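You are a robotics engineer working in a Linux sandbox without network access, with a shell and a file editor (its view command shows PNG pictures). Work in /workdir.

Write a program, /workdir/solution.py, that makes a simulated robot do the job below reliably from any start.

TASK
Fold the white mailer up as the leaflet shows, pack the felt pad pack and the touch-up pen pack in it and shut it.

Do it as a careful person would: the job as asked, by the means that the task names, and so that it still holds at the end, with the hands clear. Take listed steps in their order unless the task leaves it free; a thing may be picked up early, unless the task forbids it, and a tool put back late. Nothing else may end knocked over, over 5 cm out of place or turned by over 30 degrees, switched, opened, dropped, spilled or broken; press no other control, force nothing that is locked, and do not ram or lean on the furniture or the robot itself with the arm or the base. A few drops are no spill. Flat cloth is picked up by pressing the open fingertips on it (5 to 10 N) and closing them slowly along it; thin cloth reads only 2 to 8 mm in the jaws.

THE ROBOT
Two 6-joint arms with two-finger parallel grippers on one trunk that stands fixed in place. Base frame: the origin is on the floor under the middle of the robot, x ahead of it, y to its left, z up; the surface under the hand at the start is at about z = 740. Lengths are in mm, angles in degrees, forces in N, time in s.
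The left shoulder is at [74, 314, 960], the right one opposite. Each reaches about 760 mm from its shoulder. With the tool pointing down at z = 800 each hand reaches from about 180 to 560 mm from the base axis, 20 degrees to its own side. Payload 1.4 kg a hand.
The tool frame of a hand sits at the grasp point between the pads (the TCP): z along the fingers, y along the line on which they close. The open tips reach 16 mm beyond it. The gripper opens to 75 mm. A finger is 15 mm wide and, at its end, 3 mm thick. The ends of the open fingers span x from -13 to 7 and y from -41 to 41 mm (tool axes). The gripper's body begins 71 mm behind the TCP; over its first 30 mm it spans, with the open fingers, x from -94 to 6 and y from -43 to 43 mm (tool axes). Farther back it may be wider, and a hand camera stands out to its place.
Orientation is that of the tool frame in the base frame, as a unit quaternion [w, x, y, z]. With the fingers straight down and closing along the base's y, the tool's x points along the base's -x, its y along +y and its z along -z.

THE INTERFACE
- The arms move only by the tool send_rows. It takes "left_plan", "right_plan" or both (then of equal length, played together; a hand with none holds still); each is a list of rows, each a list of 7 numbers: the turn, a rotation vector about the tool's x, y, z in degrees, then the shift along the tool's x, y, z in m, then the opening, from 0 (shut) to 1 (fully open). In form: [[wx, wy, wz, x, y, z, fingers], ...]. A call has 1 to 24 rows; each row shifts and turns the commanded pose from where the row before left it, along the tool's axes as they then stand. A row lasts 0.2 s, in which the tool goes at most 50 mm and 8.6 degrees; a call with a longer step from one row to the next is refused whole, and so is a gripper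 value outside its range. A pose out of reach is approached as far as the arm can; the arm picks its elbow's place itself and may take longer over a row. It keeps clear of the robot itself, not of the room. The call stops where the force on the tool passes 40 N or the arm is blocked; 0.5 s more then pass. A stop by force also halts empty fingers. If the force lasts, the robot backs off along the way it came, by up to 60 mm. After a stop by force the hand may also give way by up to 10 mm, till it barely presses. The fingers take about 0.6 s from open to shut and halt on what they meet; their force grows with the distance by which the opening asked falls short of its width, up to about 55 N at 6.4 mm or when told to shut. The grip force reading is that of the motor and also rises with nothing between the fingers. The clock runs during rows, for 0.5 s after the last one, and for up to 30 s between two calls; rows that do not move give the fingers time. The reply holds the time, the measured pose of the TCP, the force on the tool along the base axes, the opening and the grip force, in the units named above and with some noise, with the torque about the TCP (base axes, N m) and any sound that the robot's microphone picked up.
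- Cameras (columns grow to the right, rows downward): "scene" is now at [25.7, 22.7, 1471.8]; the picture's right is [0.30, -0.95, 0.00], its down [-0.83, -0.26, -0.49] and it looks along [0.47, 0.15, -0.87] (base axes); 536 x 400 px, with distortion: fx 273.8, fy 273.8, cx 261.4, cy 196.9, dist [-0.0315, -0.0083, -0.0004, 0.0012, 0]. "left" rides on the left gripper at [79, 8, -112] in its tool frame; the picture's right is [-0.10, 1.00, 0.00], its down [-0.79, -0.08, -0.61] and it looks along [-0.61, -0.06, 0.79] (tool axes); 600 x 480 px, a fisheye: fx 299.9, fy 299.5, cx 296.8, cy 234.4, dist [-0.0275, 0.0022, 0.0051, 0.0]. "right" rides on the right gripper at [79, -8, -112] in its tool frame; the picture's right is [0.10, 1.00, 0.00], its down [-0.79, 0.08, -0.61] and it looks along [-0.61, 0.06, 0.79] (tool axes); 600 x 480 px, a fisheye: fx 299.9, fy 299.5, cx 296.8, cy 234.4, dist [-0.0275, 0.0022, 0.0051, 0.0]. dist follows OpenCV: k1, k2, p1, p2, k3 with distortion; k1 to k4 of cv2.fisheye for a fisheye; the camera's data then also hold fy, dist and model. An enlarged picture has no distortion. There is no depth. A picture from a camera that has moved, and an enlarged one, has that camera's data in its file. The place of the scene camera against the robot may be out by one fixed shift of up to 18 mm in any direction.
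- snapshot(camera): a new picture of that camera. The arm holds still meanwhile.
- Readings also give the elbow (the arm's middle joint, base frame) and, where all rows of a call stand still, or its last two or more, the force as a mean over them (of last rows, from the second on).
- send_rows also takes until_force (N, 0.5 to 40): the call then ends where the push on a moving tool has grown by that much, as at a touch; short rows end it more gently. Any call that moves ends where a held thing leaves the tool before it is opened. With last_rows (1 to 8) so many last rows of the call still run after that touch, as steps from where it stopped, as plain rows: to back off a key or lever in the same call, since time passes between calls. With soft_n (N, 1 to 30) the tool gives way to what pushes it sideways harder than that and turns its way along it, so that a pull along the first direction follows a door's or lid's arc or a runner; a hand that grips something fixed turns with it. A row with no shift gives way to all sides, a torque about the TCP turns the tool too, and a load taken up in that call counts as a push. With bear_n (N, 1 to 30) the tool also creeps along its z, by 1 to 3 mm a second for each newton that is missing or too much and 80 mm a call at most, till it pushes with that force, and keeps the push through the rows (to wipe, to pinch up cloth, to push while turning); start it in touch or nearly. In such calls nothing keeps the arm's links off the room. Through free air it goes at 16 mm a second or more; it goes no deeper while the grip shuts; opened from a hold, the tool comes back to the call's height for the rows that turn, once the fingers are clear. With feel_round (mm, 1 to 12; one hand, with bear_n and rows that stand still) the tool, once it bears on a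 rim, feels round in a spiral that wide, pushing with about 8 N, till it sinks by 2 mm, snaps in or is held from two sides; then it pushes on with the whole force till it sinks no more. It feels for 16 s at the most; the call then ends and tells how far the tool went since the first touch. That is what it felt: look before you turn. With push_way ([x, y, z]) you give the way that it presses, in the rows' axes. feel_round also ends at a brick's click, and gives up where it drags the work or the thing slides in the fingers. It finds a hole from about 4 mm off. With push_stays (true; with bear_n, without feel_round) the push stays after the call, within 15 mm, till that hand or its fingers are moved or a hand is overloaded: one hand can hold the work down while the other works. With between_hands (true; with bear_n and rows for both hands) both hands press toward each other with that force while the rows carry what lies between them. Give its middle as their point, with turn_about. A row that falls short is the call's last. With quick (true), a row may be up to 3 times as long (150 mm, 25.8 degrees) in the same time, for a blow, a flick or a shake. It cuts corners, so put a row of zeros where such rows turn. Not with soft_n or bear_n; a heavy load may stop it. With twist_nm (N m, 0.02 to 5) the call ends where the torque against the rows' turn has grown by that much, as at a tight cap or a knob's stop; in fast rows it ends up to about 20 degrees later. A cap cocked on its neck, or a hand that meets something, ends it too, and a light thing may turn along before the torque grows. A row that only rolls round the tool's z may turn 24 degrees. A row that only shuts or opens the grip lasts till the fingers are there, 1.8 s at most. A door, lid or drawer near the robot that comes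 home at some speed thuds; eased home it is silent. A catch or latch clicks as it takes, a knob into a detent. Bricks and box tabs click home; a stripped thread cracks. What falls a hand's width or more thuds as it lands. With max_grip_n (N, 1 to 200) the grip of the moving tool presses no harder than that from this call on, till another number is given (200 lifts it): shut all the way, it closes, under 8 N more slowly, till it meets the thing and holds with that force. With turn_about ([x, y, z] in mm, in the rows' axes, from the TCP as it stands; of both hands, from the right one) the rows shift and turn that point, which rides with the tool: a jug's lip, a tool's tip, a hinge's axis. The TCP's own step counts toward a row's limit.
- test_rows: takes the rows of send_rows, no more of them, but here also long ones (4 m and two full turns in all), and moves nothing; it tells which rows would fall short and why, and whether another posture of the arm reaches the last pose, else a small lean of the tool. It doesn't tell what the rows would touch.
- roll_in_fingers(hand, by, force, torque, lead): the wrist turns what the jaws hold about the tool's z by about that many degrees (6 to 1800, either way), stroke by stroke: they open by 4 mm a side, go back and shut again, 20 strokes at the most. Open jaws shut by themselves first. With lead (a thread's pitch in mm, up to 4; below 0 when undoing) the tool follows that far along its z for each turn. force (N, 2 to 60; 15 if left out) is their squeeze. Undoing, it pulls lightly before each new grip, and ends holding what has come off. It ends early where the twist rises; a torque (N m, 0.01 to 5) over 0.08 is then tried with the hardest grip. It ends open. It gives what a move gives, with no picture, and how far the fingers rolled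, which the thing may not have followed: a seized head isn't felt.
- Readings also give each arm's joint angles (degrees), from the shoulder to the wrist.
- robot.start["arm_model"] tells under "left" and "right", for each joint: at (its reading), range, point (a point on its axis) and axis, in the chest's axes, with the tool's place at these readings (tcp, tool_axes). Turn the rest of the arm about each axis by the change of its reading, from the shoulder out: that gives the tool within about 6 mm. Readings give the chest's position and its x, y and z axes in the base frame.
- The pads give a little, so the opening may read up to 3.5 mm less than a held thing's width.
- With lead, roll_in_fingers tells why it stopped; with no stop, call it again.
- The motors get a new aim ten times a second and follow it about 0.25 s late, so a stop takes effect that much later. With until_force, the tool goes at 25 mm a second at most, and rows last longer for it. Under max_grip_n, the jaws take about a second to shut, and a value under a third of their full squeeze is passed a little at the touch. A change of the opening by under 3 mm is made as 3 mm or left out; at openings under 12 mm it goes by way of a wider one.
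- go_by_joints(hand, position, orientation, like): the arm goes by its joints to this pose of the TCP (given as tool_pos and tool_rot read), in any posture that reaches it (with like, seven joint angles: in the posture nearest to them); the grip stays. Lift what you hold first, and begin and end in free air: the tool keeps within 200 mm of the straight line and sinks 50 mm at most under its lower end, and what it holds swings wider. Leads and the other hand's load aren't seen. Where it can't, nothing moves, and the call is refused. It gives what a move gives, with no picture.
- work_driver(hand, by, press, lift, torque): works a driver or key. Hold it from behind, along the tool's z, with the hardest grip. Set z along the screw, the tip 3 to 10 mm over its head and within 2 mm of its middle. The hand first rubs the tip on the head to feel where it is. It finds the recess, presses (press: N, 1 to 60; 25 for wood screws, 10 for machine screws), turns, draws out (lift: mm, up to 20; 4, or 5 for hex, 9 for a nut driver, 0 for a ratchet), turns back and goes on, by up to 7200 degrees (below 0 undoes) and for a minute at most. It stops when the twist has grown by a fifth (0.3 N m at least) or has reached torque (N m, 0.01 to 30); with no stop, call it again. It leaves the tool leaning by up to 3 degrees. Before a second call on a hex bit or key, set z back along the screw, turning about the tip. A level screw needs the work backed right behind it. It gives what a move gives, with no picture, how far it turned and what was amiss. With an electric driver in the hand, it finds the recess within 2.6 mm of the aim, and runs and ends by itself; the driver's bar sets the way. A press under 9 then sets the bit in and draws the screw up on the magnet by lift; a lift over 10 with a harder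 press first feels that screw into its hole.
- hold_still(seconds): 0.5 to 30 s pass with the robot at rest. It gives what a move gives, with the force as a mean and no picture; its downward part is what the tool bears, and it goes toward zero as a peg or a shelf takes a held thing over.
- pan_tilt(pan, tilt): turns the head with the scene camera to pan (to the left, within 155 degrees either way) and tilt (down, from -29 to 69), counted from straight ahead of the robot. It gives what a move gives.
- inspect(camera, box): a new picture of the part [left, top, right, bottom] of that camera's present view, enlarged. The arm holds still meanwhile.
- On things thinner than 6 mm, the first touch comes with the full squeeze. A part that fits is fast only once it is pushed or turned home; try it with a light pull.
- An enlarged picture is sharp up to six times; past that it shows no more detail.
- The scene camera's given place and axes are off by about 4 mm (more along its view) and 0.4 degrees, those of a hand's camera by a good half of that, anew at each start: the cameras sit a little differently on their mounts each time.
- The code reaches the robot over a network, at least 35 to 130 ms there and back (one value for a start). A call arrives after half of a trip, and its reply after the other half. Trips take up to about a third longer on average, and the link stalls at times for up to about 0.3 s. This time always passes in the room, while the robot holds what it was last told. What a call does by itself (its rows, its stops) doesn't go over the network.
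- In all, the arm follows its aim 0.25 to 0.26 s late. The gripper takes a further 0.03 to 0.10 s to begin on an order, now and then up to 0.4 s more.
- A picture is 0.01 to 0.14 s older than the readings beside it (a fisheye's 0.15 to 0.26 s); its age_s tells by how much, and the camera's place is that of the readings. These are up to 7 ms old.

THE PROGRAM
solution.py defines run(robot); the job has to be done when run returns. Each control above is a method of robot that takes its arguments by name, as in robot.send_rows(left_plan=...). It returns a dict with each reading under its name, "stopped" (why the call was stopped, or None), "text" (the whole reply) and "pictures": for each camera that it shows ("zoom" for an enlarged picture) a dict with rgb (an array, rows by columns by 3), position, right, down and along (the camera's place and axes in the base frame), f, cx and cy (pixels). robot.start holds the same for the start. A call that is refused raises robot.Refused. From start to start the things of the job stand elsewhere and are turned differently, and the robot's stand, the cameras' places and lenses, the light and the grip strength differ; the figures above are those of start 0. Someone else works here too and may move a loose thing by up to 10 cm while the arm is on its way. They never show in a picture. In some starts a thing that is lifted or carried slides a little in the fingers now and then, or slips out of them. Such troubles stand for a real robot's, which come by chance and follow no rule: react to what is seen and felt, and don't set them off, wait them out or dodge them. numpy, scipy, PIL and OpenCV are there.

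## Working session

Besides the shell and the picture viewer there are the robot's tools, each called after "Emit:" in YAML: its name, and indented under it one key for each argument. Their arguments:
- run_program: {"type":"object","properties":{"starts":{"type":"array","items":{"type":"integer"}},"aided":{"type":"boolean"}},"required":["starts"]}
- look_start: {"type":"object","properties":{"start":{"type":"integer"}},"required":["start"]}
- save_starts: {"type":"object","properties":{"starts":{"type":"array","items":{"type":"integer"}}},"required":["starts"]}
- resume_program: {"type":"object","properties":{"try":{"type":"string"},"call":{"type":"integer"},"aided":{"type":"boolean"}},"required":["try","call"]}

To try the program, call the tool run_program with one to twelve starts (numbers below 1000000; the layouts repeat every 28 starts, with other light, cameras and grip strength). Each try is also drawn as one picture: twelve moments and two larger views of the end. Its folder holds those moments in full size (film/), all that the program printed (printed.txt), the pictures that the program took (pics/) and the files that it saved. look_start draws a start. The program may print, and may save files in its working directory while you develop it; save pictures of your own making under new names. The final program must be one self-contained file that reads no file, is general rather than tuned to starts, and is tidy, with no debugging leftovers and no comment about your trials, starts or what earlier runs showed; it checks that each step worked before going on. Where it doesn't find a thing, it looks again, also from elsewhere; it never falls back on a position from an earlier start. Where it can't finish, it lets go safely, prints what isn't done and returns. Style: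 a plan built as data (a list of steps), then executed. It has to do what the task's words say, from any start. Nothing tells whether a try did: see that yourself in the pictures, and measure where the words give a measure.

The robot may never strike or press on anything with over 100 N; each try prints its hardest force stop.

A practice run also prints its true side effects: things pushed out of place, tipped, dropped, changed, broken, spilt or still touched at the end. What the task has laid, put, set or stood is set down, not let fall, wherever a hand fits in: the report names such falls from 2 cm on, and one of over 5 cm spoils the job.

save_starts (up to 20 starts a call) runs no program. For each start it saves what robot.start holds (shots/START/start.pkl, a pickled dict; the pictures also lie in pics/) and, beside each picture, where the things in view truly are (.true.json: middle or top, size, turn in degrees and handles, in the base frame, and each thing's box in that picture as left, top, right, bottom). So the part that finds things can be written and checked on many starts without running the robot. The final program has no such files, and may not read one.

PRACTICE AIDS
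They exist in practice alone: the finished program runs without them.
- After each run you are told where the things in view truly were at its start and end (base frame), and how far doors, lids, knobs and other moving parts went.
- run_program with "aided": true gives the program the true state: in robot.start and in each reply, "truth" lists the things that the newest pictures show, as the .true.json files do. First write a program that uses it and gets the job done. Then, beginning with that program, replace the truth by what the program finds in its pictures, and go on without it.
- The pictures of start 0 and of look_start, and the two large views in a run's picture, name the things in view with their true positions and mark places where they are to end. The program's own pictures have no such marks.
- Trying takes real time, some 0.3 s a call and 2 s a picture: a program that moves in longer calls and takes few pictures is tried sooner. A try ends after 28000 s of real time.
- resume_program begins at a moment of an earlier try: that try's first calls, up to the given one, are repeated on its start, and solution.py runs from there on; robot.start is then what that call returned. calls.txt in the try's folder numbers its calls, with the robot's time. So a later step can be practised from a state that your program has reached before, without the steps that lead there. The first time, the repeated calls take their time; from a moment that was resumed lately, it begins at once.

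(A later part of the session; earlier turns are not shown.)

```bash
cd /workdir/dev; cat push.py prep.py
```

```text
# ---------------------------------------------------------------- pushing the flat blank about
HAND = np.array([(x, y, z) for y in (-1, 1) for x, y, z in ((0, 41 * y, 16), (-30, 62 * y, -56), (-94, 50 * y, -60),
                                                            (105, 22 * y, -112), (-44, 30 * y, -195))])
WRIST = (-44, 0, -166)
WRIST_MOTOR = [(-142, 0, -150), (-142, 0, -200)]
# The middle of the blank's weight, and how far that spreads. Places in the table's plane are complex numbers.
HUB, GYRATION = 38., 130.
OUTLINE = EDGE_POINT[::6] @ [1, 1j, 0] - HUB
# Places on the cut edges with room for a fingertip, and the way in which it pushes there.
RIMS, PUSHES = np.array([(x - HUB + side * y * 1j, u + side * v * 1j) for side in (1, -1) for x, y, u, v in (
    (47.5, 185, -1, 0), (-47.5, 185, 1, 0), (30, 213, 0, -1), (-25, 213, 0, -1), (-77, 136.6, 0, -1),
    (77, 136.6, 0, -1), (-109.4, 72, 1, 0), (-109.4, 30, 1, 0), (169, 130.3, 0, -1), (193, 106, -.94, -.33),
    (144, 124, .55, -.83), (228, 77, 0, -1), (259.8, 35, -1, 0))]).T
GRID = np.stack(np.broadcast_arrays(*np.ogrid[0:900:5, -600:600:5], TABLE), -1)


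def tips_at(point, R, spot=END):
    return pose(point - R @ spot, R)


def raised(T, height):
    return pose([0, 0, height]) @ T


def off_leaflet(leaflet, points):
    """The least distance of these points from the leaflet, which leans back from its near left corner."""
    x, y, z = np.moveaxis(np.asarray(points), -1, 0)
    ahead, beside = leaflet[0] + .5 * (z - TABLE) - x, y - leaflet[1]
    return np.where((ahead > 0) & (beside > 0), np.hypot(ahead, beside), np.maximum(ahead, beside)).min(-1)


def cells(places):
    """The indices of these places in GRID."""
    return np.clip(places.real / 5 + .5, 0, 179).astype(int), np.clip(places.imag / 5 + 120.5, 0, 239).astype(int)


def in_plane(blank):
    """Where the blank's hub is, and its turn."""
    return at(blank, HUB * X) @ [1, 1j, 0], blank[:3, 0] @ [1, 1j, 0]


def two_finger_moves():
    """For two places on the edge, the slides and turns that pushes there bring about without any friction."""
    twists = unit(np.c_[PUSHES.real, PUSHES.imag, (RIMS.conj() * PUSHES).imag / GYRATION])
    for i, j in itertools.permutations(range(len(RIMS)), 2):
        line = (RIMS[j] - RIMS[i]) / abs(RIMS[j] - RIMS[i])
        jammed = min((line / PUSHES[i]).real, -(line / PUSHES[j]).real) > .65 or twists[i] @ twists[j] < -.8
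        for share in () if jammed else (.08, .25, .42, .58, .75, .92):
            yield (i, j), unit(share * twists[i] + (1 - share) * twists[j])


class Pusher:
    """Plans strokes in which a flat-lying fingertip of each hand pushes the blank by its edges."""
    STEP, STEPS = 8., 18

    def __init__(self, arms, edge, leaflet, packs):
        self.arms, self.edge, self.leaflet = arms, edge, leaflet
        self.pairs, twists = map(np.array, zip(*two_finger_moves()))
        self.turns = np.exp(1j * np.outer(twists[:, 2] * self.STEP / GYRATION, np.arange(self.STEPS + 1)))
        slides = (twists @ [self.STEP, self.STEP * 1j, 0])[:, None] * (self.turns[:, 1:] + self.turns[:, :-1]) / 2
        self.hubs = np.c_[np.zeros(len(slides)), slides.cumsum(1)]
        self.used = np.zeros((len(RIMS),) * 2)
        self.tools = {arm: np.array([tool(-azimuth * arm.side, 33, -90 * arm.side) for azimuth in (40, 60, 80, 100)])
                      for arm in arms}
        self.charts = {arm: np.array([self.chart(arm, R) for R in self.tools[arm]]) for arm in arms}
        packs = [(np.abs(at(inv(T), GRID)[..., :2]) - PACKS[name][:2] / 2).max(-1) for name, T in packs.items()]
        self.free = np.min([off_leaflet(leaflet, GRID[..., None, :]), *packs, GRID[..., 0] - 65], axis=0)

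    def chart(self, arm, R):
        """Where on the table the fingertip can lie in this orientation."""
        hand = GRID[..., None, :] + (np.r_[HAND, WRIST_MOTOR] - END) @ R.T
        x, y, _ = np.moveaxis(GRID + R @ [-44, 0, -182] - arm.points[0], -1, 0)
        reach, swing = np.hypot(x, y), arm.side * wrap(np.degrees(np.arctan2(R[1, 2], R[0, 2]) - np.arctan2(y, x)))
        return ((reach > 250) & (reach < np.interp(swing, [-120, -60, -20], [455, 530, 555])) & (swing > -120)
                & (swing < 25) & (GRID[..., 0] > self.edge + 8) & (hand[..., 0].min(-1) > 168)
                & (off_leaflet(self.leaflet, hand) > 20))

    def room(self, hubs, turns):
        """How far the blank in these poses is from the leaflet, the packs, the robot and the table's edge."""
        outlines = np.asarray(hubs)[..., None] + np.multiply.outer(turns, OUTLINE)
        return np.minimum(self.free[cells(outlines)].min(-1), np.real(hubs) - self.edge - 60)

    def follow(self, arm, hubs, turns, rims):
        """For each route of the blank: the hand's best orientation, its fingertip's places, and which it can take.
        The first place is where the fingertip is set down."""
        ways, tools = turns * PUSHES[rims, None], self.tools[arm]
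        slant = ways / np.exp(1j * np.arctan2(tools[:, 1, 2], tools[:, 0, 2]))[:, None, None]
        tips = hubs + turns * RIMS[rims, None] - ways * (6 * np.abs(slant.imag) + .5 * slant.real)
        tips = np.concatenate([(tips - 12 * ways)[..., :1], tips], -1)
        free = self.charts[arm][(np.arange(len(tools))[:, None, None], *cells(tips))]
        free[..., 1:] &= slant.real > -.2
        best = free.cumprod(-1).sum(-1).argmax(0), np.arange(len(rims))
        return tools[best[0]], tips[best], free[best]

    def strokes(self, hub, turn_, enough):
        """The moves that can be made from this pose: their pairs of places, the blank's poses along them,
        how many steps each can have, and each hand's orientation and places."""
        left, right = (self.follow(arm, hub, np.array([[turn_]]), np.arange(len(RIMS)))[2].all(1) for arm in self.arms)
        open_ = left[self.pairs[:, 0]] & right[self.pairs[:, 1]]
        pairs, hubs, turns = self.pairs[open_], hub + turn_ * self.hubs[open_], turn_ * self.turns[open_]
        hands = left, right = [self.follow(arm, hubs, turns, rims) for arm, rims in zip(self.arms, pairs.T)]
        free = left[2] & right[2] & (left[1].imag > right[1].imag + 50)
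        free[:, 1:] &= self.room(hubs, turns) > enough
        return pairs, hubs, turns, free.cumprod(1).sum(1) - 2, hands

    def plan(self, blank, goal, margin):
        """Each hand's poses for the first of the fewest strokes that lead the blank to the goal.
        Places at which the fingers have pushed before count as dearer, so a stroke that fails is not repeated."""
        start, (goal_hub, goal_turn) = in_plane(blank), in_plane(goal)
        enough = min(margin, self.room(*start) - 3, self.room(goal_hub, goal_turn) - 3)
        queue, seen, best, count = [(0, 0, 0, start, None)], set(), (np.inf, None), itertools.count(1)
        for _ in range(400):
            if not queue or best[0] <= 6:
                break
            _, _, cost, here, first = heapq.heappop(queue)
            pairs, hubs, turns, steps, hands = self.strokes(*here, enough)
            moves, lengths = np.nonzero(np.arange(self.STEPS) < steps[:, None])
            hubs, turns = hubs[moves, lengths + 1] - goal_hub, turns[moves, lengths + 1]
            offs = np.c_[hubs.real, hubs.imag, np.angle(turns / goal_turn) * GYRATION]
            rests = np.linalg.norm(offs * [1, 1, 1.3], axis=1)
            costs = cost + 1 + lengths / 30 + (0 if first else .6 * self.used[tuple(pairs[moves].T)])
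            order = np.argsort(costs + rests / 40)
            for k in order[np.sort(np.unique((offs[order] / 14).round() @ [1, 1e3, 1e6], return_index=True)[1])]:
                cell, stroke = tuple((offs[k] / 14).round()), first or (pairs[moves[k]], hands, moves[k], lengths[k] + 3)
                if rests[k] < best[0] > 6:
                    best = rests[k], stroke
                if cell not in seen:
                    seen.add(cell)
                    heapq.heappush(queue, (costs[k] + rests[k] / 40, next(count), costs[k], (hubs[k] + goal_hub, turns[k]), stroke))
        if best[1] is None:
            raise Trouble('the mailer lies out of reach')
        pair, hands, move, length = best[1]
        self.used[tuple(pair)] += 1
        return {arm: [tips_at([tip.real, tip.imag, FLOOR + 1], tools[move]) for tip in tips[move, :length]]
                for arm, (tools, tips, _) in zip(self.arms, hands)}


# ---------------------------------------------------------------- the work
MIRROR = np.diag([1., -1, 1, 1])
GRASP_HEIGHT = 8
SIGHTS = [(-70, 130, 130, 50, 80, 0), (-20, 110, 90, 85, 55, 0), (-30, 100, 80, 80, 50, 70),
          (-70, 110, 80, 20, 55, 0), (-50, 110, 80, 50, 55, -60)]


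def lowest(R, opening):
    """The corner of the fingertips that is lowest in this orientation."""
    corners = np.array([[x, y, TIP] for x in (-6, 6) for y in (-opening / 2, opening / 2)])
    height = corners @ R[2]
    return corners[height < height.min() + .01].mean(0)


def grasps(pack, dip, offset=0.):
    """The two poses that take a pack by its long sides, with the fingers leaning only along it."""
    return [tips_at([*at(pack, -way * offset * X)[:2], TABLE + GRASP_HEIGHT], tool(heading(pack) + 90 - 90 * way, dip))
            for way in (1, -1)]


def carried(start, end, spin, n=7):
    """Poses from start to the place end, turned by spin about the upright on the way."""
    return [pose(start[:3, 3] + (end - start[:3, 3]) * t, rot(Z, spin * t) @ start[:3, :3])
            for t in np.linspace(0, 1, n)]


class Bench:
    """Finding the things, and bringing them to where both hands can work on them."""

    def __init__(self, robot):
        self.rig = Rig(robot)
        self.left, self.right = self.rig.left, self.rig.right
        self.eyes = self.box = self.place = self.edge = None
        self.leaflet = np.array([490., -100])
        self.packs, self.taken, self.calibrations, self.tries = {}, {}, 0, 0

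    def other(self, arm):
        return self.left if arm is self.right else self.right

    def move(self, paths, **options):
        stopped = self.rig.move(paths, **options)
        if stopped:
            raise Trouble(stopped)

    def go(self, arm, *waypoints, **options):
        self.move({arm: list(waypoints)}, **options)

    def clearance(self, arm, q):
        """How far the hand and forearm are from the leaflet in this posture."""
        T, _, points = arm.true_chain(q)
        links = [points[2:5].mean(0), *points[2:5], 2 * points[4] - at(T, WRIST)]
        return min(off_leaflet(self.leaflet, at(T, HAND)), off_leaflet(self.leaflet, links) - 45)

    def ease(self, arm, poses):
        """The least margin to the joints' stops (degrees) and the leaflet (mm) at these poses; -1 if out of reach."""
        margins = [min(arm.margin(q), self.clearance(arm, q) - 10) for q in arm.postures(poses)]
        return min(margins) if len(margins) == len(poses) else -1

    def free_route(self, arm, goal):
        """Joint readings through which the arm gets to this pose, if need be by way of places nearer the robot."""
        drawn = [pose([min(T[0, 3], 390), T[1, 3], max(T[2, 3], 860)], T[:3, :3]) for T in (arm.goal, goal)]
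        first, second, end = ([*arm.postures([T])] for T in (*drawn, goal))
        if not end:
            raise Trouble(f'the {arm.name} arm does not reach {goal[:3, 3].round()}')

        def room(route):
            steps = [q for a, b in zip([arm.goal_q, *route], route) for q in np.linspace(a, b, 12)]
            return [min(self.clearance(arm, q), at(arm.true_chain(q)[0], HAND)[:, 2].min() - TABLE) for q in steps]
        for route in (end, second + end, first + end, first + second + end):
            rooms = room(route)
            if min(rooms) > min(30, rooms[0] - 4, rooms[-1] - 4):
                return route
        raise Trouble(f'the {arm.name} arm finds no free way')

    def travel(self, goals, **options):
        stopped = self.rig.travel({arm: self.free_route(arm, T) for arm, T in goals.items()}, **options)
        if stopped:
            raise Trouble(stopped)

    def clear_view(self, *arms, aside=420):
        self.travel({arm: pose([250, arm.side * aside, 950], DOWN) for arm in arms or (self.left, self.right)})

    def find_blank(self, level=False):
        for aside in (None, 420, 520):
            if aside:
                self.clear_view(aside=aside)
            self.box = self.eyes.blank(level)
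            if self.box is not None:
                return
        raise Trouble('the flat mailer is not to be seen')

    def survey(self):
        self.clear_view()
        self.eyes = Eyes(self.rig)
        self.find_blank(level=True)
        view = self.eyes.wide()
        self.edge = spot_table_edge(view)
        self.leaflet = spot_leaflet(view, self.box, self.edge)
        if self.leaflet is None:
            self.leaflet = np.array([2000., -2000])
        self.choose_place()

    def choose_place(self):
        """The work place: on the table, within reach of both hands, and clear of the leaflet."""
        self.place = on_table(np.median([self.edge + 128, 434, self.leaflet[0] - 100]), max(20, self.leaflet[1] + 168))

    def sight(self, arm, wide=False):
        """Learn from the flat blank in the hand's camera where the hand truly is."""
        pic = self.rig.snapshot(arm)
        if not arm.sightings:
            arm.mount = fit_mount([pic], arm.mount)
        for tilt in [(0, 0, 0), *np.r_[np.eye(3), -np.eye(3)] * 5][:7 if wide else 1]:
            guess = nudge(arm.now, [0, 0, 0, *tilt])
            camera, _, count, share = fit_flat(pic, lambda x: (nudge(guess, x) @ arm.mount, self.box),
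                                               np.array([8, 8, 8, 4, 4, 4.]), (40, 25, 14, 8, 4, 3, 3)[0 if wide else 3:])
            if share > .75 and count > 60:
                arm.learn(camera)
                return True
        return False

    def calibrate(self):
        """Show each hand's camera the blank from five postures."""
        kept = {arm: (list(arm.sightings), arm.errors) for arm in (self.left, self.right)}
        blank = self.box
        middle = np.clip(blank[:3, 3], [390, -40, 0], [450, 90, FLOOR])
        self.move({arm: [OPENING] for arm in kept})
        for x, y, z, azimuth, dip, roll in SIGHTS:
            self.travel({arm: pose(middle + [x, arm.side * y, z], tool(-arm.side * azimuth, dip, -arm.side * roll))
                         for arm in kept})
            self.move({arm: [None] for arm in kept}, rest=1)
            for arm in kept:
                self.sight(arm, wide=len(arm.sightings) < 4)
        self.clear_view()
        self.find_blank()
        shift = np.abs(at(self.box, EDGE_POINT) - at(blank, EDGE_POINT)).max()
        if shift > 2 or any(len(arm.sightings) < len(old) + 4 for arm, (old, _) in kept.items()):
            for arm in kept:
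                (arm.sightings, arm.errors), arm.local = kept[arm], np.zeros(6)
            raise Trouble('the hand cameras did not see the mailer lying still')
        self.calibrations += 1

    def find_pack(self, name, arm):
        pack = spot_pack(self.eyes.wide(), name)
        for aside in (420, 520, 320):
            if pack is None:
                self.clear_view(aside=aside)
                pack = spot_pack(self.eyes.wide(), name)
            for each in (arm, self.other(arm)):
                if pack is None:
                    pack = self.pack_in_hand_view(each, name)
        if pack is None:
            raise Trouble(f'the {name} is not to be seen')
        self.packs[name] = pack
        return pack

    def pack_in_hand_view(self, arm, name):
        pic = self.rig.snapshot(arm)
        return spot_pack(View(pic, arm.now @ arm.mount), name)

    def best_way(self, arm, ways):
        """Of these lists of poses, the first that stays well off the joints' stops and the leaflet, or the best."""
        best = (3, None)
        for way in ways:
            ease = self.ease(arm, [raised(way[0], 70), *way, raised(way[-1], 70)])
            best = max(best, (ease, way), key=lambda option: option[0])
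            if ease > 18:
                break
        return best[1]

    def pull_in(self, arm, pack):
        """Draw a pack that lies too far off toward the shoulder, with the fingertips on its top."""
        away = unit((pack[:3, 3] - arm.points[0]) * [1, 1, 0])
        R = tool(np.degrees(np.arctan2(away[1], away[0])), 46)
        T = tips_at([*pack[:2, 3], TABLE + 17], R, lowest(R, 0))
        self.travel({arm: nudge(T, [*away[:2] * -40, 70, 0, 0, 0])})
        self.go(arm, (raised(T, 25), 16))
        near = pose(-away * 90) @ T
        self.go(arm, T, [0, 0, -5], (near, list(-2 * away - 5 * Z)), [0, 0, 0], raised(near, 70), speed=8)

    def take(self, arm, name, ways):
        """Grip a pack. ways(pack) lists ways to carry it, each beginning with a grasp; the one chosen is returned."""
        pack, width = self.find_pack(name, arm), PACKS[name][1]
        for _ in range(6):
            way = self.best_way(arm, ways(pack))
            if way is None:
                self.pull_in(arm, pack)
                seen = None
            else:
                self.travel({arm: raised(way[0], 70)})
                self.go(arm, OPENING, rest=1)
                seen = self.pack_in_hand_view(arm, name)
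            if seen is None:
                self.clear_view(arm)
                pack = self.find_pack(name, arm)
                continue
            swing = wrap(2 * (heading(seen) - heading(pack))) / 2
            if np.linalg.norm(gap(pack, seen)[0]) < 15 and abs(swing) < 8:
                break
            pack = seen
        else:
            raise Trouble(f'the {name} cannot be reached')
        self.log('seen %s' % np.r_[gap(pack, seen)[0][:2], swing])
        grasp = slid(pack, [*gap(pack, seen)[0][:2], swing]) @ inv(pack) @ way[0]
        self.go(arm, raised(grasp, 26), speed=8, rest=1)
        still = self.pack_in_hand_view(arm, name)
        self.log('still %s' % (still is not None and gap(seen, still)[0][:2]))
        if still is None or np.linalg.norm(gap(seen, still)[0]) < 12:
            self.go(arm, min(OPENING, width + 26), grasp, speed=8, rest=1)
            if gap(grasp, arm.now)[0][2] < 5:
                self.set_grip(arm, 0)
        self.log('gripped')
        if abs(arm.width - width) > 6:
            self.release(arm, OPENING)
            raise Trouble(f'the fingers missed the {name}')
        self.taken[arm] = grasp
        return [grasp, *way[1:]]

    def set_grip(self, arm, opening):
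        """Shut the fingers gently on a pack or open them, in one step: an opening near its width would crush it."""
        arm.grip = opening
        self.taken.pop(arm, None)
        self.go(arm, None, rest=3 if opening else 6, max_grip_n=10)

    def carry(self, arm, name, *poses, speed=14):
        self.go(arm, *poses, speed=speed, spin=5, rest=1, carrying=True)
        if arm.width < PACKS[name][1] - 6:
            raise Trouble(f'the {name} slipped out of the fingers')

    def release(self, arm, opening):
        self.set_grip(arm, opening)
        self.go(arm, (raised(arm.goal, 70), [0, 0, 0]), speed=10, max_grip_n=200)

    def put_back(self, arm):
        """Set a pack that is still in the hand down where it was taken."""
        self.go(arm, raised(arm.goal, max(0, TABLE + 100 - at(arm.goal, END)[2])), speed=10)
        self.travel({arm: raised(self.taken[arm], 95)})
        self.go(arm, self.taken[arm], speed=8, rest=1)
        self.release(arm, OPENING)

    def parked(self, name):
        """Whether a pack lies clear of the room that the hands and the mailer need, and within easy reach."""
        if name not in self.packs:
            return False
        x, y, _ = at(self.packs[name], CUBE * PACKS[name]).T
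        return np.abs(y - self.place[1, 3]).min() > 335 and x.mean() < 500

    def park(self, name, arm):
        """Set a pack aside, carrying it just over the table."""
        self.find_pack(name, arm)
        if self.parked(name):
            return
        beyond = max(arm.side * self.place[1, 3] + 405, (at(self.box, EDGE_POINT)[:, 1] * arm.side).max() + 65)
        spot = np.array([self.place[0, 3] - 20, arm.side * min(beyond, 485), 0])

        def ways(pack):
            for spin, dip in itertools.product((0, 35, -35, 70, -70), (90, 75, 60)):
                for grasp in grasps(pack, dip):
                    yield carried(grasp, spot + grasp[:3, 3] * Z + rot(Z, spin) @ gap(pack, grasp)[0] * (X + Y), spin)
        way = self.take(arm, name, ways)
        self.carry(arm, name, *[raised(T, 14) for T in way])
        self.carry(arm, name, (way[-1], [0, 0, -2]), speed=4)
        self.log('down')
        self.release(arm, min(OPENING, PACKS[name][1] + 20))
        self.clear_view(arm)
        self.find_pack(name, arm)

    def shove(self, paths):
        """Skim the fingertips over the table, a step at a time, and lift them as soon as one of them sticks."""
        stopped = self.rig.move({arm: [raised(path[0], 8), (path[0], [0, 0, -1.5])] for arm, path in paths.items()}, speed=8)
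        for k in range(1, len(paths[self.left])):
            if stopped or any(np.linalg.norm(at(arm.goal, END) - at(arm.now, END)) > 9 for arm in paths):
                break
            ways = {arm: unit(gap(*path[k - 1:k + 1])[0]) for arm, path in paths.items()}
            stopped = self.rig.move({arm: [(paths[arm][k], list(.8 * ways[arm] - 1.5 * Z))] for arm in paths}, speed=7)
        self.log('stroke %d of %d' % (k, len(paths[self.left]) - 1))
        back = {arm: pose(at(arm.now, END) - at(arm.goal, END) - 3 * unit(gap(*path[k - 1:k + 1])[0])) @ arm.goal for arm, path in paths.items()}
        self.rig.move({arm: [([0, 0, 0], raised(T, 4)), raised(T, 60)] for arm, T in back.items()}, speed=14)

    def in_place(self):
        d, w = gap(self.box, self.place)
        return abs(d[0]) < 10 and -14 < d[1] < 9 and abs(w[2]) < 3

    def slide_blank(self):
        """Slide and turn the flat blank to its place between a fingertip of each hand, stroke by stroke."""
        pusher = Pusher((self.left, self.right), self.edge, self.leaflet, self.packs)
        for _ in range(24):
            self.find_blank()
            if self.in_place():
                return
            paths, blank = pusher.plan(self.box, self.place, max(25 - 9 * self.tries, 7)), self.box
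            self.travel({arm: raised(path[0], 50) for arm, path in paths.items()})
            self.move({arm: [0] for arm in paths})
            if not any([self.sight(arm) for arm in paths]):
                self.find_blank()
                if np.abs(at(self.box, EDGE_POINT) - at(blank, EDGE_POINT)).max() > 8:
                    continue
                self.travel({arm: raised(path[0], 50) for arm, path in paths.items()})
            self.shove(paths)
        raise Trouble('the mailer does not follow the fingers')
```

```bash
cd /workdir/dev; sed -n 1,290p ops.py
```

```text
# Where the fingertips set a pack down: x, y, z, how far from its middle they hold it, and their lean away from the lid.
BERTHS = {'felt pad pack': (17, 43, 16, 20, 16), 'pen pack': (-16, 20, 22, 24, 9)}
LOCKED = {'outer': 90, 'top': 81, 'inner': 98, 'front ear': 90, 'back ear': 90}
BACK_CREASE = np.array([51.5, 0, 0])
# Where the fingertips hold the card down: x, y, their azimuth, dip and roll, and their opening.
HOLDS = {'back wall': (103, -10, (-88, 46, 0), 0), 'rear of floor': (22, 52, (-88, 46, 0), 0), 'side of floor': (-5, 76, (-81, 42, 15), 0),
         'flap': (0, 165, (-90, 46, 0), 70), 'tray': (-5, 24, (-60, 52, 0), 0)}
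# At these angles of an ear: the azimuth, dip and roll that keep the hand off the wing and the walls.
EAR_TURNS = {'front': ([-30, 30, 90, 150, 176], [-60, -70, -80, -99, -102], [48, 48, 48, 37, 34.5], [0, 0, 0, -3, -12]),
             'back': ([-35, 60, 90, 120, 176], [-42, -70, -70, -70, -52], [32, 32, 32, 28, 24], [-92] * 5)}


def swung(panel, deg, point):
    """Where a point of the flat blank gets to when this panel's crease is folded."""
    return at(hinge(*PANELS[panel][1:3], deg), point)


class Job(Bench):
    """Poses and forces are written for the left hand, in the mailer's frame; the right hand mirrors them."""

    def __init__(self, robot):
        super().__init__(robot)
        self.holds = {self.left: None, self.right: None}
        self.folds, self.loose, self.locked, self.packed = dict.fromkeys(PANELS, 0.), {}, set(), set()

    def slack(self):
        """The creases that may give a little while others are worked on."""
        folds = self.folds
        walls = [wall for wall in ('front', 'back') if folds[wall] > 20 and len(self.locked) < 2]
        sides = [f'{side} {wall} ear' for side in HANDS for wall in walls] + ['left wing', 'right wing', 'lid'] * bool(folds['back'] > 42)
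        return walls + [name for name in sides if folds[name] < 60] + ['tuck'] * bool(folds['tuck'] > 30 or 'lid' in self.holds.values())

    def look(self, **loose):
        """See where the mailer lies and how far its creases are folded."""
        self.box, self.folds = self.eyes.mailer(self.box, self.folds, self.slack(), loose or self.loose)
        self.locked = {side for side in self.locked if self.folds[side + ' outer'] > 82}
        for side in self.locked:
            self.folds.update({f'{side} {name}': angle for name, angle in LOCKED.items()})
        if len(self.locked) == 2:
            self.folds.update(front=89.5, back=89.5)

    def way(self, arm, point, R, spot=END, push=(0, 0, 0), grip=None, **expect):
        """The waypoint at which this spot of the hand lies at this point."""
        M = MIRROR if arm.side < 0 else np.eye(4)
        T = self.box @ M @ pose(point - R @ spot, R) @ M
        return T, grip, list((self.box @ M)[:3, :3] @ push), {k.replace('_', ' ').replace('my', arm.name): v for k, v in expect.items()}

    def sweep(self, arm, way, start, end, force, most, stride=18):
        """Push a panel round its crease, never far ahead of it, and the harder the more the fingertip lags."""
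        angles = np.arange(start - 10, end + 20, 2.)
        tips = np.array([at(way(a)[0], END) for a in angles])
        reached, tired = start, 0
        while reached < end - 3 and tired < 3:
            aim = min(reached + stride, end + 4)
            self.go(arm, (way(aim)[0], way(aim - 10, force=force)[2], way(aim)[3]), speed=7, rest=1)
            before, reached = reached, angles[np.linalg.norm(tips - at(arm.now, END), axis=1).argmin()]
            tired += force >= most and reached < before + 4
            force = np.clip(force + np.clip(.13 * (aim - reached), -1, 2), 1, most)
        return reached

    def stand_by(self, arm):
        return self.way(arm, [-60, 230, 130], tool(-60, 55))

    def leave(self, arm, opening=None, rise=12):
        """Let go, draw the hand back along its fingers and take it to the side of the mailer."""
        self.go(arm, [0, 0, 0], opening, speed=14)
        T = raised(arm.goal, rise)
        _, y, z = at(inv(self.box) @ T, END)
        back = np.clip(min((105 - z) / -T[2, 2], 240 - y * arm.side), 0, 130)
        self.go(arm, T, T @ pose([0, 0, -back]), speed=14)
        self.go(arm, self.stand_by(arm), speed=25)
        self.rig.anchor(arm)
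        self.holds[arm] = None

    def press(self, arm, name):
        """Hold the card down with the shut fingers, and see where it then lies."""
        other = self.other(arm)
        for each in (arm, other) if name == 'tray' else (arm,):
            if self.holds[each]:
                self.leave(each)
        x, y, angles, opening = HOLDS[name]
        R = tool(*angles)
        T, _, push, _ = self.way(arm, [x, y, CARD / 2], R, lowest(R, opening), (0, 0, -24))
        self.holds[arm] = name
        self.go(arm, (raised(T, 25) @ pose([0, 0, -100]), opening), raised(T, 25))
        self.go(arm, T, push, speed=8, rest=1)
        self.log('held')
        if name != 'back wall':
            self.folds['floor'] = 0
        if self.holds[other]:
            self.leave(other)
        self.look()

    def hold(self, arm, name):
        """Hold the mailer down. If it has been pushed off its place, draw it back under the fingertips."""
        if self.holds[arm] != name:
            self.press(arm, name)
        for _ in range(3):
            off = gap(self.box, self.place)[0]
            if name == 'flap' or np.linalg.norm(off) < 14:
                return
            push = list(arm.push)
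            self.go(arm, [0, 0, -8], (pose(off) @ arm.goal, list(2.5 * unit(off) - 8 * Z)), speed=5, rest=2)
            moved = (at(arm.now, END) - at(arm.goal, END)) * (X + Y)
            self.go(arm, (pose(moved) @ arm.goal, [0, 0, -8]), push, rest=1)
            self.box = pose(off + moved) @ self.box
            self.log('drawn')
            self.look()

    def tilt_floor(self, arm):
        """Push the front edge toward the back crease till it rises: the floor stays a little tilted."""
        lean = rot(Y, -6 - 2 * self.tries) @ tool(-90, 62)
        spot = lowest(lean, OPENING)

        def edge(a, radius, force, **expect):
            tilt = hinge(BACK_CREASE, Y, a)
            return self.way(arm, at(tilt, [51.5 - radius, 45, -1.4]), lean, spot, tilt[:3, :3] @ [force, 0, min(1, a / 10)],
                            tilt=expect.get('tilt', a))
        self.go(arm, self.way(arm, [-120, 45, 70], lean, spot, grip=OPENING), self.way(arm, [-119, 45, 9], lean, spot), rest=2)
        self.sight(arm)
        self.press(self.other(arm), 'back wall')
        self.go(arm, self.way(arm, [-113, 45, -1.4], lean, spot), [0, 0, -7], speed=4, rest=1)
        self.go(arm, self.way(arm, [-109, 45, -1.4], lean, spot, (12, 0, -7)), speed=1, rest=1)
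        self.log('pushed', arm)
        for a in (0, 1, 2, 4):
            self.go(arm, edge(a, 160.5, 8.5), speed=7, rest=1)
        self.log('edge', arm)
        self.go(arm, *[edge(a, 160.5, 8.5) for a in (6, 10, 16, 22, 27)], speed=7)
        self.log('V', True)
        self.go(arm, *[edge(a, 160.5, 6) for a in (20, 12)], edge(9, 172, 0, tilt=5), speed=7)
        self.log('off', True)

    def front_way(self, arm, a, r=46, force=0., lean=None, opening=40, **expect):
        lean = np.interp(a, [95, 125], [25, 5]) if lean is None else lean
        return self.way(arm, swung('front', a, [-51.5 - r, 62, -1.5]), rot(Y, -lean) @ tool(-90, 62),
                        (6, -opening / 2, TIP), rot(Y, a) @ [0, 0, force], opening, **expect)

    def raise_front(self, arm):
        """Tilt the floor about the back crease, pinch the front wall and keep it up while the floor goes down."""
        def ramp(a, radius, opening=56, z=0, **expect):
            return self.way(arm, at(hinge(BACK_CREASE, Y, a), [51.5 - radius, 55, z - 1.5]), rot(Y, -30) @ tool(-90, 62),
                            (6, -opening / 2, TIP), grip=opening, **expect)

        def pinch(a, tilt=0., force=0., **expect):
            crease = at(hinge(BACK_CREASE, Y, tilt), [-51.5, 55, 0])
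            return self.way(arm, crease + rot(Y, a) @ [-36, 0, 0], rot(Y, a - 90) @ tool(-90, 62), (6, 0, TIP),
                            (0, 0, -force), 0, tilt=tilt, front=a - tilt, **expect)
        self.travel({each: self.stand_by(each)[0] for each in self.holds})
        if self.folds['back'] + self.folds['floor'] < 8:
            self.tilt_floor(arm)
        else:
            self.press(self.other(arm), 'back wall')
            self.go(arm, ramp(7, 190, z=90))
        self.go(arm, ramp(7, 176), ramp(2, 170), ramp(2.2, 154, tilt=6), speed=6)
        self.log('in')
        self.go(arm, *[ramp(a, *along(a, [5, 30, 58], [151, 148, 139], [56, 44, 16]), tilt=a + (60 - a) / 10)
                       for a in (*range(5, 54, 8), 58)], speed=8, rest=2)
        self.go(arm, pinch(59, 59), speed=4, rest=4)
        self.log('pinch', True)
        self.go(arm, *[pinch(a, a) for a in (70, 80, 88)], speed=8, rest=10)
        self.log('V', True)
        self.go(arm, *[pinch(max(a, 60), a) for a in (75, 60, 48)], speed=9)
        self.leave(self.other(arm))
        self.go(arm, *[pinch(60, tilt, 2, back=41) for tilt in range(40, -1, -10)], speed=9, rest=1)
        self.go(arm, *[pinch(a, 0, 3) for a in (70, 80, 90, 100, 106)], speed=6, rest=1)
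        self.log('up', True)
        self.press(self.other(arm), 'rear of floor')
        self.go(arm, self.front_way(arm, 100, 40, lean=-10, opening=20), *[self.front_way(arm, a, front=max(a, 56)) for a in range(90, 39, -10)], speed=8)
        self.leave(arm)

    def push_front(self, arm):
        """Card springs back, so a wall is first laid almost onto the floor and kept there a while."""
        self.hold(self.other(arm), 'rear of floor')
        start, end = self.folds['front'] - 14, 152
        self.go(arm, self.front_way(arm, start + 15, 125), self.front_way(arm, start, 80), self.front_way(arm, start))
        self.go(arm, *[self.front_way(arm, a, force=np.interp(a, [start, 100, 136, 152], [0, 3, 3.5, 7]), front=max(a, start + 14))
                       for a in np.linspace(start, end, 12)], speed=6, rest=3)
        self.log('front', True)
        self.rig.dwell(30)
        self.log('front')
        self.go(arm, *[self.front_way(arm, a, front=max(a, 85)) for a in np.linspace(end, 60, 10)], speed=8)
        self.leave(arm)

    def push_back(self, hold, end):
        """The same for the back wall, with the left hand's fingers laid behind the lid."""
        def peg(a, force=0., y=None, **expect):
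            y = y or np.interp(a, [35, 70], [98, 68])
            r = np.interp(a, [60, 100, 140], [110, 105, 48])
            az, dip, below = along(a, [10, 90, 165], [-65, -85, -75], [24, 24, 35], [9 + (122 - min(y, 98)) * .8, 8, 8])
            return self.way(L, swung('back', a, [51.5 + r, y, -below]), tool(az + max(y - 98, 0) / 5, dip, -90), END, rot(Y, -a) @ [0, 0, force], 0, **expect)
        L = self.left
        self.hold(self.right, hold)
        start = max(self.folds['back'] - 14, 18)
        self.go(L, self.way(L, [30, 200, 110], tool(-75, 45, -45), grip=0), raised(peg(start + 20, y=185)[0], 10), peg(start, y=160))
        self.go(L, peg(start), speed=12)
        self.log('under')
        self.go(L, *[peg(a, 1.5, back=np.clip(a, self.folds['back'], 151)) for a in np.linspace(start, end, 14)], speed=11, rest=2)
        self.log('back', True)
        if end > 140:
            self.go(L, peg(end, 6), rest=2)
        self.rig.dwell(30 if end > 140 else 10)
        self.log('back')
        self.go(L, *[peg(a, back=max(a, .55 * end)) for a in np.linspace(end, .4 * end - 2, 10)], speed=12)
        self.leave(L, rise=0)

    def spread_wing(self, arm):
        """A wing that leans in would catch the side flap, so pinch it and twist it back."""
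        def wing(a, opening=0):
            point = at(self.frame('left wing', left_wing=a), [176, 117, 0])
            return self.way(arm, point, rot(Z, a) @ tool(-90, 54), grip=opening, my_wing=a)
        self.hold(self.other(arm), 'flap' if self.holds[self.other(arm)] == 'flap' else 'tray')
        start = self.folds[arm.name + ' wing']
        self.go(arm, (wing(start)[0] @ pose([0, 0, -65]), 44))
        self.go(arm, wing(start, 44), wing(start), speed=12, rest=2, max_grip_n=30)
        self.go(arm, *[wing(a) for a in np.linspace(start, -17 - 6 * self.tries, 5)], speed=5, rest=5)
        self.log('spread', True)
        self.go(arm, wing(0), speed=5)
        self.leave(arm, 44)

    def fold_ear(self, arm, wall):
        """Lay an ear against the inside of its wall, from where it springs back to square."""
        name, end = f'{arm.name} {wall} ear', 1 if wall == 'back' else -1

        def ear(a, r=37., force=0., ear=None):
            point = swung(wall, self.folds[wall], swung(f'left {wall} ear', a, [end * 67.5, 89.5 + r, -7]))
            point[2] = 16
            R = tool(*along(a, *EAR_TURNS[wall]))
            return self.way(arm, point, R, END, rot(Z, end * a) @ [-end * force, 0, 0], 0, **{name: max(a - 4, start + 20) if ear is None else ear})
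        self.hold(self.other(arm), 'tray')
        start = self.folds[name] - 20
        self.go(arm, (ear(start, 70)[0] @ pose([0, 0, -80]), 0))
        self.go(arm, ear(start, 70), ear(start), speed=10, rest=1)
        self.log('at')
        self.go(arm, *[ear(a, force=1.5 + self.tries) for a in np.linspace(start, 180, 11)], speed=8, rest=3)
        self.log('ear', True)
        self.rig.dwell(1 + 10 * self.tries)
        self.go(arm, *[ear(a, ear=max(a - 4, 92)) for a in range(160, 59, -20)], speed=10)
        self.log('off')
        self.leave(arm)

    def square_wall(self, arm, wall):
        """Pinch an ear and press it down onto the floor, which stands its wall upright."""
        end, dip, follow = (1, 41, 1) if wall == 'back' else (-1, 66, -.5)

        def ear(a, opening=0, force=0., back=0.):
            F = self.frame(f'left {wall} ear', **{wall: a, f'left {wall} ear': 96})
            R = rot(Y, follow * (93 - a)) @ tool(0, dip)
            return self.way(arm, at(F, [end * 84, 119, 0]) - back * R[:, 2], R, END, (0, 0, -force), opening, **{wall: a})
        for each in self.holds:
            if self.holds[each]:
                self.leave(each)
        start = self.folds[wall]
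        self.go(arm, self.way(arm, [-60, 150, 130], tool(-25, 58), grip=34), ear(start, 34, back=65))
        self.go(arm, ear(start, 34), ear(start), speed=10, rest=3, max_grip_n=25)
        self.log('pinched', True)
        self.go(arm, *[ear(a, force=5) for a in np.linspace(start, 93, 4)], ear(93, force=11 + 3 * self.tries), speed=4, rest=4)
        self.log('pressed', True)
        self.rig.dwell(3 + 10 * self.tries)
        self.go(arm, ear(90), ear(90, 30), ear(90, 30, back=65), speed=10)
        self.go(arm, self.way(arm, [-60, 150, 130], tool(-25, 58)), self.stand_by(arm), max_grip_n=200)

    def flap_way(self, arm, y, z, lean, opening=0, finger=0, force=(0, 0), x=-8, **expect):
        """finger: 1 for the outer fingertip, -1 for the inner one, 0 for the middle between them"""
        return self.way(arm, [x, y, z], rot(X, -lean) @ tool(0, 64), (6, finger * opening / 2, TIP), (0, *force), opening, **expect)

    def lift_flap(self, arm):
        """Push a side flap's edge toward its creases and carry it up, so that it stays off the table."""
        def edge(y, z, force=(0, 0), **expect):
            return self.flap_way(arm, y, z, (18, 10, 26)[self.tries % 3], OPENING, 1, force, -25, **expect)

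        def bent(a, force=9.5):
            _, y, z = rot(X, a) @ [0, 61, -1.4]
            return edge(152 + y, z, (rot(X, .85 * a) @ [0, -force, 0])[1:], my_top=a)
        self.hold(self.other(arm), 'tray')
        self.go(arm, self.flap_way(arm, 215, 120, 20), edge(228, 50))
        self.go(arm, edge(222, 10), rest=1)
        self.go(arm, edge(218, -1.4), edge(218, -1.4, (0, -6)), speed=4, rest=2)
        self.go(arm, edge(213, -1.4, (-10, -6)), speed=2, rest=3)
        self.go(arm, edge(213, -1.4, (-10, -16)), rest=2)
        self.log('touch', arm)
        self.go(arm, edge(213, -1.4, (-9.5, -1)), rest=2)
        for a in (0, 4, 8, 12):
            self.go(arm, bent(a), speed=5, rest=1)
        self.log('edge', arm)
        self.go(arm, *map(bent, (18, 24, 30)), speed=5, rest=6)
        self.go(arm, *map(bent, range(36, 67, 6)), edge(165, 54, (-5, -2), my_top=76), speed=5, rest=3)
        self.log('lifted', arm)
        self.go(arm, bent(60, 0), bent(48, 0), edge(225, 50, my_top=20), speed=6)
```

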